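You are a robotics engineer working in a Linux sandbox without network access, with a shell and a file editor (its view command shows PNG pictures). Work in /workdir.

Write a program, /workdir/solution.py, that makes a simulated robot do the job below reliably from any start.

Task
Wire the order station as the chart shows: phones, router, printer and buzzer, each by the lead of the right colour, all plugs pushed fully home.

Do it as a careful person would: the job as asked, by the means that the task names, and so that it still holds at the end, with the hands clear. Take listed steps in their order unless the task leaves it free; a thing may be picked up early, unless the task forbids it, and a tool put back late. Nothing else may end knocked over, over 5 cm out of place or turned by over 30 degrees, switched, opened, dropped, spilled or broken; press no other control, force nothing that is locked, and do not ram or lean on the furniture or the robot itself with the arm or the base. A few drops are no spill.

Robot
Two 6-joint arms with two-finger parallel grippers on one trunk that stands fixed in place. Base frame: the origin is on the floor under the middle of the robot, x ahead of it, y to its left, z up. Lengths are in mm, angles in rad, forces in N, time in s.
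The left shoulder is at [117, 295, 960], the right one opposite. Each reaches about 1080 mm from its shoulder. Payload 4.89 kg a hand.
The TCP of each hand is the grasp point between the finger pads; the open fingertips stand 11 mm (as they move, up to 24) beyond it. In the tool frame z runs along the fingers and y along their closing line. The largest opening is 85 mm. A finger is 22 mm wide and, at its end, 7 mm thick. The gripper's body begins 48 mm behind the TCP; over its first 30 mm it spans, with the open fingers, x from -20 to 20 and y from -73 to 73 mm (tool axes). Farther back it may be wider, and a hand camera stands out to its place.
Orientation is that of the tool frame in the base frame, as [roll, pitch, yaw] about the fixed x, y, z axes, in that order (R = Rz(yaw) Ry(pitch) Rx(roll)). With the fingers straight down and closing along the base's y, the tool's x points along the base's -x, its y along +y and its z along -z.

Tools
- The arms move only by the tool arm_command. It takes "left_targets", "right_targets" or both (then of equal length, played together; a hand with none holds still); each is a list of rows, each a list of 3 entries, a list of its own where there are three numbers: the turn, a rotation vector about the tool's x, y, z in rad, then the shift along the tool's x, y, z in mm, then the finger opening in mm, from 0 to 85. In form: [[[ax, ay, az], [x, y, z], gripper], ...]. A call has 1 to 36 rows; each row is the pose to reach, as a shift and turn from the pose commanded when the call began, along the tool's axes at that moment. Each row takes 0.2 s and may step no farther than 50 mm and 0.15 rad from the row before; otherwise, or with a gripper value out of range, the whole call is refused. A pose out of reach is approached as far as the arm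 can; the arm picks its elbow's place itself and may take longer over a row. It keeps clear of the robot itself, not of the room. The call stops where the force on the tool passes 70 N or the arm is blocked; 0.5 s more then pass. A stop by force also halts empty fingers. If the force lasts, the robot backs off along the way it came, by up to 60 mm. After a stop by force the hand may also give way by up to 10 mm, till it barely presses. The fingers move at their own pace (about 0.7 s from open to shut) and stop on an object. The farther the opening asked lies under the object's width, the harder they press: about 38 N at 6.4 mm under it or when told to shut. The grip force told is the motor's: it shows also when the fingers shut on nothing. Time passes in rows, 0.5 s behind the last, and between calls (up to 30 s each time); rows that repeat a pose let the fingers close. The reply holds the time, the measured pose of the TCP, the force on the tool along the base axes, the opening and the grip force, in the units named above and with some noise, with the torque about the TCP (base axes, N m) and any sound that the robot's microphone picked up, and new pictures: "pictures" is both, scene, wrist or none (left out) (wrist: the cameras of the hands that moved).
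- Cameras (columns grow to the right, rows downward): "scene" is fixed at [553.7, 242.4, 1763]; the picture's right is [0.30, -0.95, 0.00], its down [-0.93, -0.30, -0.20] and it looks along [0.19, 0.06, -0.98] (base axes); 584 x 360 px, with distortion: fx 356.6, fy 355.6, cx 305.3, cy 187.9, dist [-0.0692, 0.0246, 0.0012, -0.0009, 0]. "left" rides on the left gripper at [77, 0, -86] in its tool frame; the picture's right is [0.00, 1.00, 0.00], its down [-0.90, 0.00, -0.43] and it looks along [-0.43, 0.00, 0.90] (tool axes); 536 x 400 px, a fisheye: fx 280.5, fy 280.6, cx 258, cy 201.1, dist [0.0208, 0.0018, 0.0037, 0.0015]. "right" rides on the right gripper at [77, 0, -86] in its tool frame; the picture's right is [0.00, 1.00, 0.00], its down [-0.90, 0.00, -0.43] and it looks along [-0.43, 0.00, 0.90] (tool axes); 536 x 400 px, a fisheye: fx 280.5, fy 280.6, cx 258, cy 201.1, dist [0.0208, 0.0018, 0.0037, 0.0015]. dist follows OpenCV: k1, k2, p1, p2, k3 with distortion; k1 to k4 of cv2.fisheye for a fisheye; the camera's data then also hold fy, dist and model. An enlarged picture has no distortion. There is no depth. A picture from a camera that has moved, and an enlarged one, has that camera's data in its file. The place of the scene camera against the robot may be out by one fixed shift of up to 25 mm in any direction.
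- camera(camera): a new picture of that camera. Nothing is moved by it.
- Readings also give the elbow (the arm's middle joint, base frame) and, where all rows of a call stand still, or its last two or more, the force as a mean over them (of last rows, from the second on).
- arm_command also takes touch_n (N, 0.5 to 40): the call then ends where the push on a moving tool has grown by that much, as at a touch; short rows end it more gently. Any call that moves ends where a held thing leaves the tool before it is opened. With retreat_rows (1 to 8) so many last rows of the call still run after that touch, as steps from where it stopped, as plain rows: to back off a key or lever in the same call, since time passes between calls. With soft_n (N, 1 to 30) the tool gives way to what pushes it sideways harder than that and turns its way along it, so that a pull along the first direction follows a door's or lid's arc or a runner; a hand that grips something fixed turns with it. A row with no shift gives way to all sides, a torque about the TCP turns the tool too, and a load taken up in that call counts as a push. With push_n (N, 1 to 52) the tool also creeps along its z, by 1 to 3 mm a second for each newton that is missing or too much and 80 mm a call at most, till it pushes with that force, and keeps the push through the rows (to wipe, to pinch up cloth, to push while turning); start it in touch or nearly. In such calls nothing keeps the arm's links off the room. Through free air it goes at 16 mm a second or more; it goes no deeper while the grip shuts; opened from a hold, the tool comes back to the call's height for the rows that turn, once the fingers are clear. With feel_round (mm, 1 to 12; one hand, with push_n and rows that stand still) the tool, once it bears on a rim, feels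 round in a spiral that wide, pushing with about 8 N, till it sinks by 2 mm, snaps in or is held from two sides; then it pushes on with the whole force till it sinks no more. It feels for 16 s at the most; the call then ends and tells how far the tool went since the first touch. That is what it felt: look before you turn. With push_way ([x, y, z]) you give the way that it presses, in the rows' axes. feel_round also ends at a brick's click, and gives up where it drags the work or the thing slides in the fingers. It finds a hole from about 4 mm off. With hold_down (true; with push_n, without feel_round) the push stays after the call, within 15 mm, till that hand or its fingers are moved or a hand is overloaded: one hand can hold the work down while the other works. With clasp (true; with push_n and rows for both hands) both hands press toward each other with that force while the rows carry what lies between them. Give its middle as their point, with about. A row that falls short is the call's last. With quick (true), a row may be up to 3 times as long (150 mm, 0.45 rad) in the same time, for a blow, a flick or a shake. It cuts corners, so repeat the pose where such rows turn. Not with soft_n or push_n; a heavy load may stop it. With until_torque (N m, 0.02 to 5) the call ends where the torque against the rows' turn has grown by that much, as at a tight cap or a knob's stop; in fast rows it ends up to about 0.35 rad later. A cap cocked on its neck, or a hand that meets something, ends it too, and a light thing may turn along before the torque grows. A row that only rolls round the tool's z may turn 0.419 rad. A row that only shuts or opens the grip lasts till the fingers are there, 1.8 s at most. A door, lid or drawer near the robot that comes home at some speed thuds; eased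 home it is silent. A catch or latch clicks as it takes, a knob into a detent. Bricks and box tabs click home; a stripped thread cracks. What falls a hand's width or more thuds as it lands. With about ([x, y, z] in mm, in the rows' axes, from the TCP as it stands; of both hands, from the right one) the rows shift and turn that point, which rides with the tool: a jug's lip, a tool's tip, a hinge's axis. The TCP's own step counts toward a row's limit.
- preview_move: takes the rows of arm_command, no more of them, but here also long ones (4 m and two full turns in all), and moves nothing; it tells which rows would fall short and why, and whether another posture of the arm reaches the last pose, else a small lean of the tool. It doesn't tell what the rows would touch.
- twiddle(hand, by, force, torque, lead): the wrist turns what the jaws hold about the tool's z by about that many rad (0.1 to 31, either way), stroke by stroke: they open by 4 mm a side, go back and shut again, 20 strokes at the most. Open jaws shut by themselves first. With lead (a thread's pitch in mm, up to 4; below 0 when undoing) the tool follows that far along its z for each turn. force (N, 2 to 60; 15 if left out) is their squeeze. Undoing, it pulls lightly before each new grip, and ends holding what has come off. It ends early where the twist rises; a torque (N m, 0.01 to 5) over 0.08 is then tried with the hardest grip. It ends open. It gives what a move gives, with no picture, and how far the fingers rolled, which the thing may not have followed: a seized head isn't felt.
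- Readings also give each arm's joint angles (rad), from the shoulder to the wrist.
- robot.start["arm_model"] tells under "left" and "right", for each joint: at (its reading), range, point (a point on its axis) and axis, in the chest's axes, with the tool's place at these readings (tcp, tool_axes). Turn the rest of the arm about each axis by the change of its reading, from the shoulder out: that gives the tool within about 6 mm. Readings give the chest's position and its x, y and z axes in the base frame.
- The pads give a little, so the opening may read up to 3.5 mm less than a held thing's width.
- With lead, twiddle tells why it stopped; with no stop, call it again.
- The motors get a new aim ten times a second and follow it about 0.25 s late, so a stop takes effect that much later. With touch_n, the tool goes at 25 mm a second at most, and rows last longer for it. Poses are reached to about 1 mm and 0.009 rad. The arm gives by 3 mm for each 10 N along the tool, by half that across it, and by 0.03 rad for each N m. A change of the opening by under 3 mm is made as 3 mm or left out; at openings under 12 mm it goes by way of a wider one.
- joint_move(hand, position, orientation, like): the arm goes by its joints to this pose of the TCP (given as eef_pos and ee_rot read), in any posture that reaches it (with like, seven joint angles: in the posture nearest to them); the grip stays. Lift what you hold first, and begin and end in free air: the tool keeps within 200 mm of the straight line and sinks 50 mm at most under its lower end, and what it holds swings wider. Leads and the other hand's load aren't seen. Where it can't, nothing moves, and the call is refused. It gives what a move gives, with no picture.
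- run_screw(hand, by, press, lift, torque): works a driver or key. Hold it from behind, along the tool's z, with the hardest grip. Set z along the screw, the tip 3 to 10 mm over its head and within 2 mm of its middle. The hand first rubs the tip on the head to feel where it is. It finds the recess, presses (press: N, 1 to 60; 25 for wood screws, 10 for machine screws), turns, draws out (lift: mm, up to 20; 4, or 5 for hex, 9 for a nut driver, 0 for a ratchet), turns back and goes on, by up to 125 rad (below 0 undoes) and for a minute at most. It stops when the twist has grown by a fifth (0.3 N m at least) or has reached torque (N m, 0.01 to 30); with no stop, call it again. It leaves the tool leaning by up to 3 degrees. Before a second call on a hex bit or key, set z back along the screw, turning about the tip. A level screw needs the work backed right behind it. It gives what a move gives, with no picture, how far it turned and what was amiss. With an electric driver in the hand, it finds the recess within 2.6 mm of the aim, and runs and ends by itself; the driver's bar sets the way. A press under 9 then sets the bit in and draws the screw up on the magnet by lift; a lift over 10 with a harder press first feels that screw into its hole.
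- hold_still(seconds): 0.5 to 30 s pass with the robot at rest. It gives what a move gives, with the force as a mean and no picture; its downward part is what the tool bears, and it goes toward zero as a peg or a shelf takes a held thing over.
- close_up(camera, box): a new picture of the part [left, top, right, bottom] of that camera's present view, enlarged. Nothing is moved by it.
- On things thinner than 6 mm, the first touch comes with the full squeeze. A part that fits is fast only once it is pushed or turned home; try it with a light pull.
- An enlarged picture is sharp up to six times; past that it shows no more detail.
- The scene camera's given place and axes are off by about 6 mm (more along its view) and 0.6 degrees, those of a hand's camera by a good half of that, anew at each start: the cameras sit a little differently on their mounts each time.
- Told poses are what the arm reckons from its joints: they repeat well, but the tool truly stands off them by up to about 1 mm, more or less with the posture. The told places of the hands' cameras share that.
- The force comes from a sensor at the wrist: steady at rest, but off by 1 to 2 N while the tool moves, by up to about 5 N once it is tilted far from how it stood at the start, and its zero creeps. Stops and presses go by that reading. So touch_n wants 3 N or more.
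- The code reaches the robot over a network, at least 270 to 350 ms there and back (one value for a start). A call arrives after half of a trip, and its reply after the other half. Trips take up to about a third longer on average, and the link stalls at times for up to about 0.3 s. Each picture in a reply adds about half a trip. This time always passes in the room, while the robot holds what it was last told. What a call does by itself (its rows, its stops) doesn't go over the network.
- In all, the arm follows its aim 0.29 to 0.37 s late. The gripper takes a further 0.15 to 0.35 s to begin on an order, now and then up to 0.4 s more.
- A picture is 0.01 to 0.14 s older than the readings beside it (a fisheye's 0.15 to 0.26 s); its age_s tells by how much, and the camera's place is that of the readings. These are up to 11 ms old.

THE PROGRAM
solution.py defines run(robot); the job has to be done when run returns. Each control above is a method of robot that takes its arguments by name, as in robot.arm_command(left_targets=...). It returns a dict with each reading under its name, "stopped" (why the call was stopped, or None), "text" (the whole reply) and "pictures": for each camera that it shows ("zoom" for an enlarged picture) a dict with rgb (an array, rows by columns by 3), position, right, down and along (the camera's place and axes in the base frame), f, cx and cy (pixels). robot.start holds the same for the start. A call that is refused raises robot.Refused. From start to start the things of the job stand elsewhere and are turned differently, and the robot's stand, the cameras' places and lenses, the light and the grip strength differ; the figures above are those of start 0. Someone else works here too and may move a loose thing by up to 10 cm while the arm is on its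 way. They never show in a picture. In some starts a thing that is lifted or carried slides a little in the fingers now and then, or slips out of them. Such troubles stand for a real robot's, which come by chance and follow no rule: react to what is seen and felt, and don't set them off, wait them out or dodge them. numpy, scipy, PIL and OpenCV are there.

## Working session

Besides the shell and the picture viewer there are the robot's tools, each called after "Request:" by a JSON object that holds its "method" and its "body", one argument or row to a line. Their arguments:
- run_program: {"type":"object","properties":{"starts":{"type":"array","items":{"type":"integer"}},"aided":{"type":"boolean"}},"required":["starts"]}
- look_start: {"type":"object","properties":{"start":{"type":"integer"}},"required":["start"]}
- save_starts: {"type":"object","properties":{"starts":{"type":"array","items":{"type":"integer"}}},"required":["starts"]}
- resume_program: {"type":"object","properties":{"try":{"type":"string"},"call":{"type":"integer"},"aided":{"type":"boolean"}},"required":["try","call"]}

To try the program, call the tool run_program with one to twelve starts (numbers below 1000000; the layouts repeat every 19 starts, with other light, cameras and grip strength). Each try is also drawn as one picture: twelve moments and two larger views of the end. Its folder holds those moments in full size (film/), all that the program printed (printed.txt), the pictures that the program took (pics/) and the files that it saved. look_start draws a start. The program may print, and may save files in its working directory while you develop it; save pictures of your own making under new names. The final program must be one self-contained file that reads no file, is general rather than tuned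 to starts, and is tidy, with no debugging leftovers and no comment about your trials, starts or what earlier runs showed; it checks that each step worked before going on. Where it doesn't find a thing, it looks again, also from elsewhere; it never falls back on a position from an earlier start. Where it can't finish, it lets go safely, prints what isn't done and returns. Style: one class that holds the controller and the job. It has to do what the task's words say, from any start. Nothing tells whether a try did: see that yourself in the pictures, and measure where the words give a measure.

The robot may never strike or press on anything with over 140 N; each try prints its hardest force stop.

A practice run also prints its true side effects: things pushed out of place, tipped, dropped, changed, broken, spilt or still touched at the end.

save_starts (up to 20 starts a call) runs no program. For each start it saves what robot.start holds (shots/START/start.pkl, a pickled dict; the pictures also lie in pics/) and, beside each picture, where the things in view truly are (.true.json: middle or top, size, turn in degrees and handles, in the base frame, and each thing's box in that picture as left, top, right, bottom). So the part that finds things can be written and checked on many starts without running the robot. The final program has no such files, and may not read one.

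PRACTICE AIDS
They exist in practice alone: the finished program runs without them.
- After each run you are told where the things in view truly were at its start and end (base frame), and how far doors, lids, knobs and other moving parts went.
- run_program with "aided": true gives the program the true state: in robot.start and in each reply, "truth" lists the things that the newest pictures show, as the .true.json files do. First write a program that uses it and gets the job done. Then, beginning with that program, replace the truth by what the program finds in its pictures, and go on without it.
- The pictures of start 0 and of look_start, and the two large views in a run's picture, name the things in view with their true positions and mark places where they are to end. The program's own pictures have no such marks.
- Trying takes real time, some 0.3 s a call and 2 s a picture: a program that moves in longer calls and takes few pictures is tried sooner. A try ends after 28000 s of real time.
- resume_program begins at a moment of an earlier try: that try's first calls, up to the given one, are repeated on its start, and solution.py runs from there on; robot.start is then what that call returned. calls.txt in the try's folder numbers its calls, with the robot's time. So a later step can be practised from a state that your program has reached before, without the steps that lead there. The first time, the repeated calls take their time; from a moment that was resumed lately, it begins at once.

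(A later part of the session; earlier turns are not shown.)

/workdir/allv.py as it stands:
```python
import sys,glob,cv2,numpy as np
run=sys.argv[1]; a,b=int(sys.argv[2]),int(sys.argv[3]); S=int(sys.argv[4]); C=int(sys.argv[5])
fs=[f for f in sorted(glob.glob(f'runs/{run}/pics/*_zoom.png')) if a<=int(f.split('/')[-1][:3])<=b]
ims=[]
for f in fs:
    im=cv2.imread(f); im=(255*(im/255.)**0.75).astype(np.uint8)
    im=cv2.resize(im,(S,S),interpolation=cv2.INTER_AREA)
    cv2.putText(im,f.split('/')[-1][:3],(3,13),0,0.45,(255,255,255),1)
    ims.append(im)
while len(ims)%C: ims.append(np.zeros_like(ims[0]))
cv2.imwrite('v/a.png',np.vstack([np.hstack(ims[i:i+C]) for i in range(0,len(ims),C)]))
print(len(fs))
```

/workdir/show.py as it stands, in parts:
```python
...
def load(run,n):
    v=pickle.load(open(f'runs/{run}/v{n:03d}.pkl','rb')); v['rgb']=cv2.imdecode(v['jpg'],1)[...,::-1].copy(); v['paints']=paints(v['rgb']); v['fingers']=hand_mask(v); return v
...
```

View /workdir/v/a.png

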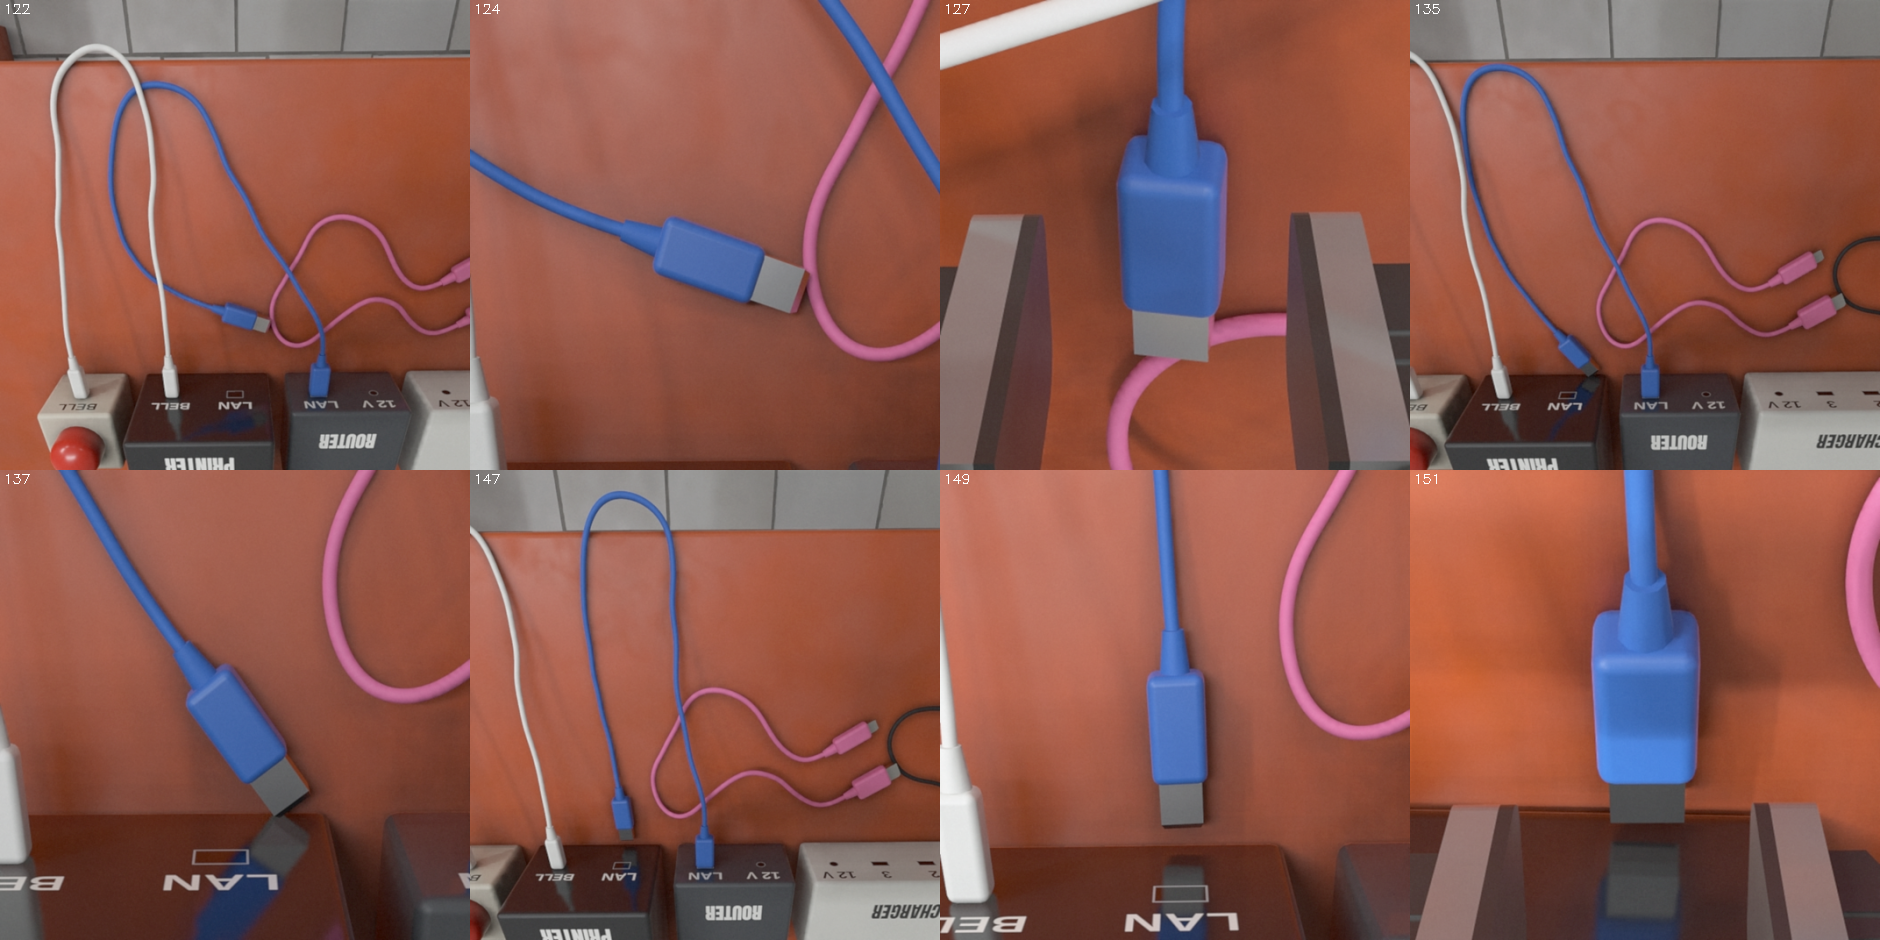

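```bash
cd /workdir && sed -n 1009,1080p solution.py; sed -n 1218,1292p solution.py; sed -n 1395,1444p solution.py; sed -n 100,126p runs/039_start214/calls.txt
```

```text
    def take(self, plug, views, grasp, name=None):
        """Grips a plug and lifts it; gives it as the hand has it, or None with the hand open and clear."""
        if not self.use(grasp.hand):
            return None
        self.travel(back_off(grasp.landing, 46), opening=grasp.opening, rest=2)
        close = self.look(plug.place, 34)
        plug = place_lying(close, plug)
        grasp = self.best_grasp(plug, views + [close], name, [self.hand]) if plug.fit > 0.4 else None
        if grasp is None:
            self.failed.append(self.pose() + np.r_[46 * tool_axes(self.pose())[:, 2], 0, 0, 0])
            return None
        self.move(back_off(grasp.landing, 46), opening=grasp.opening, stride=15)
        before = self.force()
        stopped = self.move(grasp.landing, grasp.pose, stride=5, rest=1, touch_n=7)
        short = self.pose() - grasp.pose
        if stopped and short[2] < 2.5:
            stopped = self.move(self.pose() + UP, grasp.pose + (short[2] + 1) * UP, stride=5, rest=1, touch_n=7)
        if not stopped:
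            self.move(opening=0, rest=1)
            if abs(self.gap() - plug.size[1]) < min(0.8, abs(self.gap() - plug.size[0])):
                plug = replace(plug, on_side=not plug.on_side)   # the gap tells best which side is up
            held = squared(in_hand(plug, self.pose()))
            jammed = np.linalg.norm(self.force() - before) > 10   # a cable is caught under a finger
            if not jammed and -2.0 < self.gap() - plug.size[0] < 1.4 + 3 * abs(grasp.pose[4]):
                self.move(back_off(self.pose(), 40), stride=12)
                if self.has(held):
                    self.loose = [old for old in self.loose if np.linalg.norm(old.place - plug.place) > 12]
                    return held
            self.move(opening=grasp.opening, rest=1)
        self.failed.append(grasp.landing)
        self.move(back_off(self.pose(), 50), stride=15)
        return None

    def has(self, held):
        return self.gap() > held.size[0] - 2.5

    def lay_down(self, held, spots, yaw=None, above=0.5):
        """Lets a held plug go, flat and just above the first of the spots that the hand can get at."""
        roll = 0.9 * (-1) ** (self.moved[held.colour] // 2) * held.on_side   # far enough for it to tip over
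        yaw = np.clip(in_room(held, self.pose()).angles[0] if yaw is None else yaw, -2.1, 2.1)
        points = hand_points(held.size[0] + 8)
        for spot, turned in itertools.product(spots[:200:5], (yaw, yaw / 2, 0)):
            tip = np.r_[spot[:2], held.size[1] / 2] + heading(turned) * np.linalg.norm(held.tip - held.place)
            pose = holding(held, tip, turned, roll)
            pose[2] = max(pose[2] + above, 1.0 - (points @ tool_axes(pose)[2]).min())
            if self.room(pose, points) > 6 and self.spare_reach(self.hand, pose) > 20:
                break
        else:
            pose = self.pose() - max(in_room(held, self.pose()).place[2] - held.size[1], 0) * UP
        self.travel(back_off(pose, 45), stride=25, rest=0)
        if self.has(held):
            self.move(pose, stride=5, rest=1, touch_n=5)
        self.loose.append(in_room(held, self.pose()))
        self.let_go(held.size[0])

    def set_down(self):
        """Lowers whatever the shut fingers hold onto the counter, unless a socket has it, and lets go."""
        if self.hand is None or self.opening[self.hand] > 0:
            return
        x, y, z = self.pose()[:3]
        if z > (SOCKET_HEIGHT + 20 if x > -HOUSING else 15):
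            self.travel(np.array([-120, y, 60, 0, 0, 0.2]), stride=25)
            self.move(self.pose() - 56 * UP, stride=5, touch_n=5)
        self.let_go(self.gap())

    def let_go(self, width):
        """Opens the fingers round a thing of that width and draws them away."""
        self.move(opening=width + 8, rest=1)
        self.move(back_off(self.pose(), 45), stride=15)

    # ---- Getting a plug out of an awkward place

    def swing(self, held, start, end, yaw=0.0):
        """Raises a held plug high over a place in the row, which draws its lead from under others, and down at another."""
        goal = holding(held, np.array([-65, end, SOCKET_HEIGHT + 68]))
        for height, y in itertools.product((370, 320, 260, 200), (min(start, 440), min(start, 300))):
            top = np.r_[-95, y, height, goal[3:] + [yaw, 0, 0]]
            if self.spare_reach(self.hand, top) > 15:
                span = 0.65 * (y - goal[1])
                over = np.r_[-95, y - span, np.sqrt(max(height ** 2 - span ** 2, 130 ** 2)), top[3:]]
                self.move(back_off(self.pose(), 60 * (self.pose()[2] < 100)), top, over, goal, stride=30)
                return

    def hoist(self, held, name):
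        """Hoists a held plug till its whole lead hangs, and lays the other end down to the left of a socket."""
        y, points = SOCKETS[name][1], hand_points(held.size[0])
        tops = [np.r_[-100, min(y + 350, 430) - less, height, yaw, 0, tilt] for height in (540, 490, 440)
                for less in (0, 60) for yaw in (-1.3, -0.8, -0.3, 0.2, 0.7) for tilt in (0.3, 0.7, 1.1)]
        top = next((top for top in tops if self.spare_reach(self.hand, top) > 15 and self.room(top, points) > 28), None)
        if top is not None:
            self.move(self.pose() + [-20, 0, 70, 0, 0, 0], top, stride=20, rest=10)
            self.swing(held, top[1] - 110, min(y, top[1] - 340), -1.2)

    def check_grip(self, held):
        """A held plug as the camera now shows it; None where it has gone."""
        if not self.has(held):
            return None
        guess = in_room(held, self.pose())
        view = self.look(guess.place - 3 * guess.axes[:, 0], 32)
        plug = fit_plug([view], guess, (2, 1, 0.6, 0.12, 0.03, 0.008))
        if plug.fit < 0.65:   # it may have slid in the fingers
            slid = fit_plug([view], guess, (5, 1, 3, 0.15, 0.2, 0.008), 7.0)
            plug = slid if slid.fit > plug.fit + 0.1 else plug
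        return in_hand(plug, self.pose()) if plug.fit > 0.25 else held

    def press(self, held, aim, force):
        """Pushes a held plug along a socket's axis with a force; gives how deep its tip went and if it clicked."""
        stopped = self.move(holding(held, aim + [KINDS[held.kind]["pin"][0] + 14, 0, 0]), stride=1.5, touch_n=force)
        clicked = "snap" in self.reply["text"]
        if not stopped:
            self.move(self.pose(), rest=1)
        return in_room(held, self.pose()).tip[0], clicked

    def plug_in(self, gripped, name):
        """Pushes a gripped plug home in a socket and lets go; False if it slips out, or has to be laid down again."""
        held, hole, length = gripped, socket_place(name), KINDS[gripped.kind]["pin"][0]
        if self.has(held):
            self.travel(holding(held, hole + [-65, 0, 18]), stride=25, rest=2)
        offsets = [(0, 0), (0, -1.3), (0, 1.3), (1.2, 0), (-1.2, 0)]
        for count in range(len(offsets)):
            held = self.check_grip(held)
            if held is None:
                return False
            if held.place[2] - gripped.place[2] > 4.5 or held.axes[:, 0] @ gripped.axes[:, 0] < np.cos(0.25):
                break   # sunk or turned in the fingers, it would not bear the push
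            if count == 0:
                self.move(holding(held, hole + [-35, 0, 0]), holding(held, hole + [-19, 0, 0]), stride=12, rest=2)
                hole = find_holes(self.look(hole, 16), [name], 3, 0.5)[0].get(name, hole)
            aim = hole + [0, *offsets[count]]
            self.move(holding(held, aim - [3, 0, 0]), stride=8, rest=2)
            depth, clicked = self.press(held, aim, 24)
            if clicked and self.has(held):
                depth, _ = self.press(held, aim, 16)
                if depth > length - 3:
                    self.let_go(held.size[0])
                    self.seated.add(name)
                    self.moved[held.colour] = 0
                    return True
            if count == 0 and 0.9 < abs(depth - 0.7) < 5:
                # The front stopped the tip off its reckoned place: the plug sits elsewhere along the line of sight.
                offsets.insert(1, (0, np.clip(0.7 - depth, -3.5, 3.5)))
            self.move(holding(held, aim - [22, 0, 0]), stride=4, rest=2)
        wish = np.array([-120, hole[1], 0])
        self.move(holding(gripped, hole + [-60, 0, 10]), holding(gripped, hole + [-50, 0, 110]), stride=25, rest=2)
        self.lay_down(held, free_spots(self.look(wish, 110), wish, 50), above=6)   # pressed down, its cable could kink
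        return False

    def secure(self, rough, view, y):
        """Draws a lead's other plug away along the row where the slack could pull it off the counter."""
        if rough.place[0] > -170 or rough.place[1] > y + 310 or self.moved[rough.colour] > 1:
            return False
        plug, views = self.inspect(rough, view)
        return bool(plug) and self.ease(plug, views, (-np.inf, min(y + 335, plug.place[1] + 80)))

    def work_on(self, rough, view, name, others, woven=False):
        """Plugs one end in, or else makes that easier; False if neither works.  A woven lead is carried low."""
        colour, y = rough.colour, SOCKETS[name][1]
        if self.clear_before(name, colour) or \
                self.must_cross(colour, rough.place[1], y) and any(self.secure(*other, y) for other in others):
            return True
        plug, views = self.inspect(rough, view)
        if plug is None:
            return False
        if plug.kind != SOCKETS[name][0]:   # the close look tells the kinds apart better
            name = self.socket_for(plug)
            y = SOCKETS[name][1]
        grasp = None if plug.on_side else self.best_grasp(plug, views, name)
        if (grasp is None or grasp.cost > 2.5 + self.moved[colour] or self.missed > 1) and self.ease(plug, views):
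            self.missed = 0
            return True
        held = grasp and self.take(plug, views, grasp, name)
        self.missed = 0 if held else self.missed + bool(grasp)
        if held and held.on_side:
            self.moved[colour] += 1
            self.lay_down(held, better_spots(view, plug))
        elif held:
            ends = [SOCKETS[end][1] for end in CHART[colour] if end in self.seated] + [other.place[1] for other, _ in others]
            if self.must_cross(colour, plug.place[1], y) and not woven:
                self.swing(held, (ends + [plug.place[1]])[0] + 20, y)
            return self.plug_in(held, name)
        return bool(grasp)

    def wire(self, colour):
        """Works on one lead until both its ends are in or it makes no headway."""
        idle = 0
        for _ in range(14):
            if self.popped:
                self.review()
            if not self.open_ends(colour) or idle > 2:
                return
            found = self.find(colour, 70 * (idle % 2))
            if not any(self.work_on(plug, view, name, [other for other in found if other[0] is not plug])
                       for plug, view, name in self.next_ends(colour, found)):
                idle += 1
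            if (idle == 2 or self.moved[colour] > 5) and self.lay_anew(colour):
                idle = 0

100 220.9 s arm_command
101 224.3 s arm_command
102 226.3 s arm_command
103 228.1 s arm_command
104 229.9 s arm_command
105 234.0 s arm_command
106 234.3 s close_up
107 239.4 s arm_command
108 239.7 s close_up
109 243.0 s arm_command
110 245.2 s arm_command
111 248.9 s arm_command
112 250.8 s arm_command
113 258.2 s arm_command
114 260.0 s arm_command
115 262.6 s arm_command
116 262.9 s close_up
117 267.7 s arm_command
118 268.0 s close_up
119 270.6 s arm_command
120 271.0 s close_up
121 272.7 s arm_command
122 276.1 s arm_command
123 277.9 s arm_command
124 279.8 s arm_command
125 282.2 s arm_command
126 282.5 s close_up
```

```bash
cd /workdir && python3 - <<'EOF'
import glob,json
for s in (214,):
    d=f'runs/039_start{s}'
    calls=[l.split() for l in open(d+'/calls.txt')]
    cu=[c for c in calls if c[-1]=='close_up']
    fs=sorted(glob.glob(d+'/pics/*_zoom.png'))
    print(len(cu),len(fs))
    for c,f in zip(cu,fs):
        n=int(f.split('/')[-1][:3])
        if 97<=n<=162: print(c,n)
    print(json.load(open(d+'/pics/135_zoom.json')))
EOF
sed -n 86,128p runs/039_start214/calls.txt | tr '\n' ';'; sed -n 714,765p solution.py; sed -n 909,941p solution.py
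```

```text
122 122
['76', '169.4', 's', 'close_up'] 99
['78', '174.1', 's', 'close_up'] 102
['80', '178.4', 's', 'close_up'] 104
['86', '191.3', 's', 'close_up'] 111
['88', '194.3', 's', 'close_up'] 114
['95', '209.4', 's', 'close_up'] 122
['97', '213.9', 's', 'close_up'] 124
['99', '219.1', 's', 'close_up'] 127
['106', '234.3', 's', 'close_up'] 135
['108', '239.7', 's', 'close_up'] 137
['116', '262.9', 's', 'close_up'] 147
['118', '268.0', 's', 'close_up'] 149
['120', '271.0', 's', 'close_up'] 151
['126', '282.5', 's', 'close_up'] 158
['128', '285.4', 's', 'close_up'] 160
{'position': [665.6, 121.1, 1088.1], 'right': [0.0004, 1.0, 0.0018], 'down': [0.8048, -0.0014, 0.5936], 'along': [0.5936, 0.0012, -0.8048], 'f': 484.3, 'cx': 274.1, 'cy': 476.6, 'age_s': 0.172}
86 191.3 s close_up;87 194.0 s arm_command;88 194.3 s close_up;89 196.6 s arm_command;90 201.0 s arm_command;91 203.0 s arm_command;92 204.8 s arm_command;93 206.7 s arm_command;94 209.1 s arm_command;95 209.4 s close_up;96 213.6 s arm_command;97 213.9 s close_up;98 218.8 s arm_command;99 219.1 s close_up;100 220.9 s arm_command;101 224.3 s arm_command;102 226.3 s arm_command;103 228.1 s arm_command;104 229.9 s arm_command;105 234.0 s arm_command;106 234.3 s close_up;107 239.4 s arm_command;108 239.7 s close_up;109 243.0 s arm_command;110 245.2 s arm_command;111 248.9 s arm_command;112 250.8 s arm_command;113 258.2 s arm_command;114 260.0 s arm_command;115 262.6 s arm_command;116 262.9 s close_up;117 267.7 s arm_command;118 268.0 s close_up;119 270.6 s arm_command;120 271.0 s close_up;121 272.7 s arm_command;122 276.1 s arm_command;123 277.9 s arm_command;124 279.8 s arm_command;125 282.2 s arm_command;126 282.5 s close_up;127 285.1 s arm_command;128 285.4 s close_up;    def send(self, targets, **options):
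        """Plays TCP targets of the base frame as the rows of one call; tells why it stopped, if it did."""
        hand = self.hand
        place, axes = self.aim[hand]
        rows = [[Rotation.from_matrix(axes.T @ turn).as_rotvec().tolist(), ((to - place) @ axes).tolist(),
                 float(self.opening[hand])] for to, turn in targets]
        self.reply = self.robot.arm_command(**{hand + "_targets": rows}, **options)
        still = len(rows) > 2 and np.allclose(targets[-3][0], targets[-1][0]) and np.allclose(targets[-3][1], targets[-1][1])
        settled = still and np.linalg.norm(self.reply[hand + "_force"]) < 4
        fell_short = self.reply["stopped"] or "commanded pose" in self.reply["text"]
        self.popped |= "pop" in self.reply["text"]
        self.aim[hand] = self.reading(hand) if fell_short or settled else targets[-1]
        return self.reply["stopped"]

    def steps(self, poses, stride):
        """Poses in small steps from the hand's aim through the given ones, within the wrist's range."""
        path = [self.to_pose(self.hand, *self.aim[self.hand])] + [np.array(pose, float) for pose in poses]
        for pose in path:
            way = self.posture(self.hand, pose)[1]
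            pose[3] = way + wrap(pose[3] - way)
        out = []
        for a, b in zip(path, path[1:]):
            turn = np.linalg.norm((b - a)[3:])
            count = max(1, int(np.ceil(max((np.linalg.norm((b - a)[:3]) + FINGERTIP * turn) / stride, turn / 0.13))))
            out += [a + (b - a) * k / count for k in range(1, count + 1)]
        return out

    def move(self, *poses, stride=45.0, opening=None, rest=0, **options):
        """Moves through poses, then rests for some rows; tells why it stopped, if it did."""
        if opening is not None:
            self.opening[self.hand] = opening
        path = self.steps(poses, stride) if poses else [self.to_pose(self.hand, *self.aim[self.hand])]
        path += [path[-1]] * rest
        for part in np.array_split(path, -(-len(path) // (22 if np.ptp(np.array(path)[:, 3]) > 2.6 else 36))):
            stopped = self.send([self.to_base(self.hand, pose) for pose in part], **options)
            if stopped:
                return stopped
        return None

    def travel(self, goal, opening=None, stride=45.0, rest=1):
        """Goes to a pose by a way that stays over the leads and clear of the devices."""
        here, routes = self.pose(), []
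        points = hand_points(max(self.gap(), opening or 0))
        for back, height in ((0, 60), (-90, 60), (-120, 90), (-120, 150), (-150, 230)):
            over = [np.r_[min(pose[0], back or pose[0]), pose[1], max(pose[2], height), pose[3:]] for pose in (here, goal)]
            route = [np.r_[here[:2], over[0][2:]], *over, np.r_[goal[:2], over[1][2:]], goal]
            route = [b for a, b in zip([here] + route, route) if abs(a - b).max() > 0.01] or [goal]
            routes.append((min(self.room(pose, points) for pose in self.steps(route, 20)), route))
            if routes[-1][0] > min(10, self.room(here, points) - 0.5, self.room(goal, points) - 0.5):
                break
        return self.move(*max(routes, key=lambda route: route[0])[1], stride=stride, opening=opening, rest=rest)

    def overview(self, y, x=-105.0):
        """Looks over a stretch of the counter and notes the loose plugs on it; gives the view and these plugs."""
        middle = np.array([x, y, 0.0])
        hand = next((hand for hand in self.workers() if self.from_above(hand, middle, 360, 1.31) is not None), None)
        if hand is None or not self.use(hand):
            return None, []
        self.travel(self.from_above(hand, middle, 360, 1.31), opening=85, rest=2)
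        view, plugs = self.look(middle, 165), []
        for colour, ends in CHART.items():
            kinds = self.open_kinds(colour)
            for spot, yaw in spot_plugs(view, colour, middle, 175) if kinds else ():
                if not any(np.hypot(*(spot - socket_place(name)[:2] - [4, 0])) < 22 for name in ends if name in self.seated):
                    plugs.append(read_plug([view], colour, kinds, spot, yaw))
        plugs = [plug for plug in plugs if plug.fit > 0.42]
        self.loose = plugs + [old for old in self.loose if abs(old.place - middle).max() > 140
                              and all(np.linalg.norm(old.place - plug.place) > 12 for plug in plugs)]
        return view, plugs

    def find(self, colour, shift):
        """The loose plugs of a lead, each with the view that shows it; shift moves the search along the row."""
        ends = self.open_ends(colour)
        known = [plug.place[1] for plug in self.loose if plug.colour == colour and plug.fit > 0.52]
        near = np.clip(np.mean(known or [SOCKETS[name][1] for name in ends]) + shift, -400, 440)
        places = sorted(np.unique(np.clip(np.arange(-4, 5) * 220 + near, -400, 440)), key=lambda y: abs(y - near - 1))
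        found = []
        for place in [(y,) for y in places] + [(440, 40)]:
            view, plugs = self.overview(*place)
            found += [(plug, view) for plug in plugs if plug.colour == colour
                      and all(np.linalg.norm(plug.place - other.place) > 12 for other, _ in found)]
            if sum(plug.fit > 0.52 for plug, _ in found) >= len(ends):
                break
        return sorted(found, key=lambda item: -item[0].fit)[:len(ends)]
```

```bash
cd /workdir && for s in 212 216 217 218 223 183 219 220 221; do python3 allv.py 039_start$s 30 700 118 16; cp v/a.png v/m$s.png; done; python3 - <<'EOF'
import cv2,numpy as np
def st(names,out):
    ims=[cv2.imread(f'/workdir/v/m{s}.png') for s in names]
    rows=[]
    for s,im in zip(names,ims):
        bar=np.zeros((22,im.shape[1],3),np.uint8); cv2.putText(bar,f'start {s}',(4,17),0,0.6,(255,255,255),2)
        rows+= [bar,im]
    cv2.imwrite(out,np.vstack(rows))
st([212,216],'/workdir/v/a.png'); st([217,218],'/workdir/v/b.png'); st([223,183],'/workdir/v/c.png'); st([219,220,221],'/workdir/v/d.png')
EOF
```

```text
90
79
85
92
85
76
74
74
76
```

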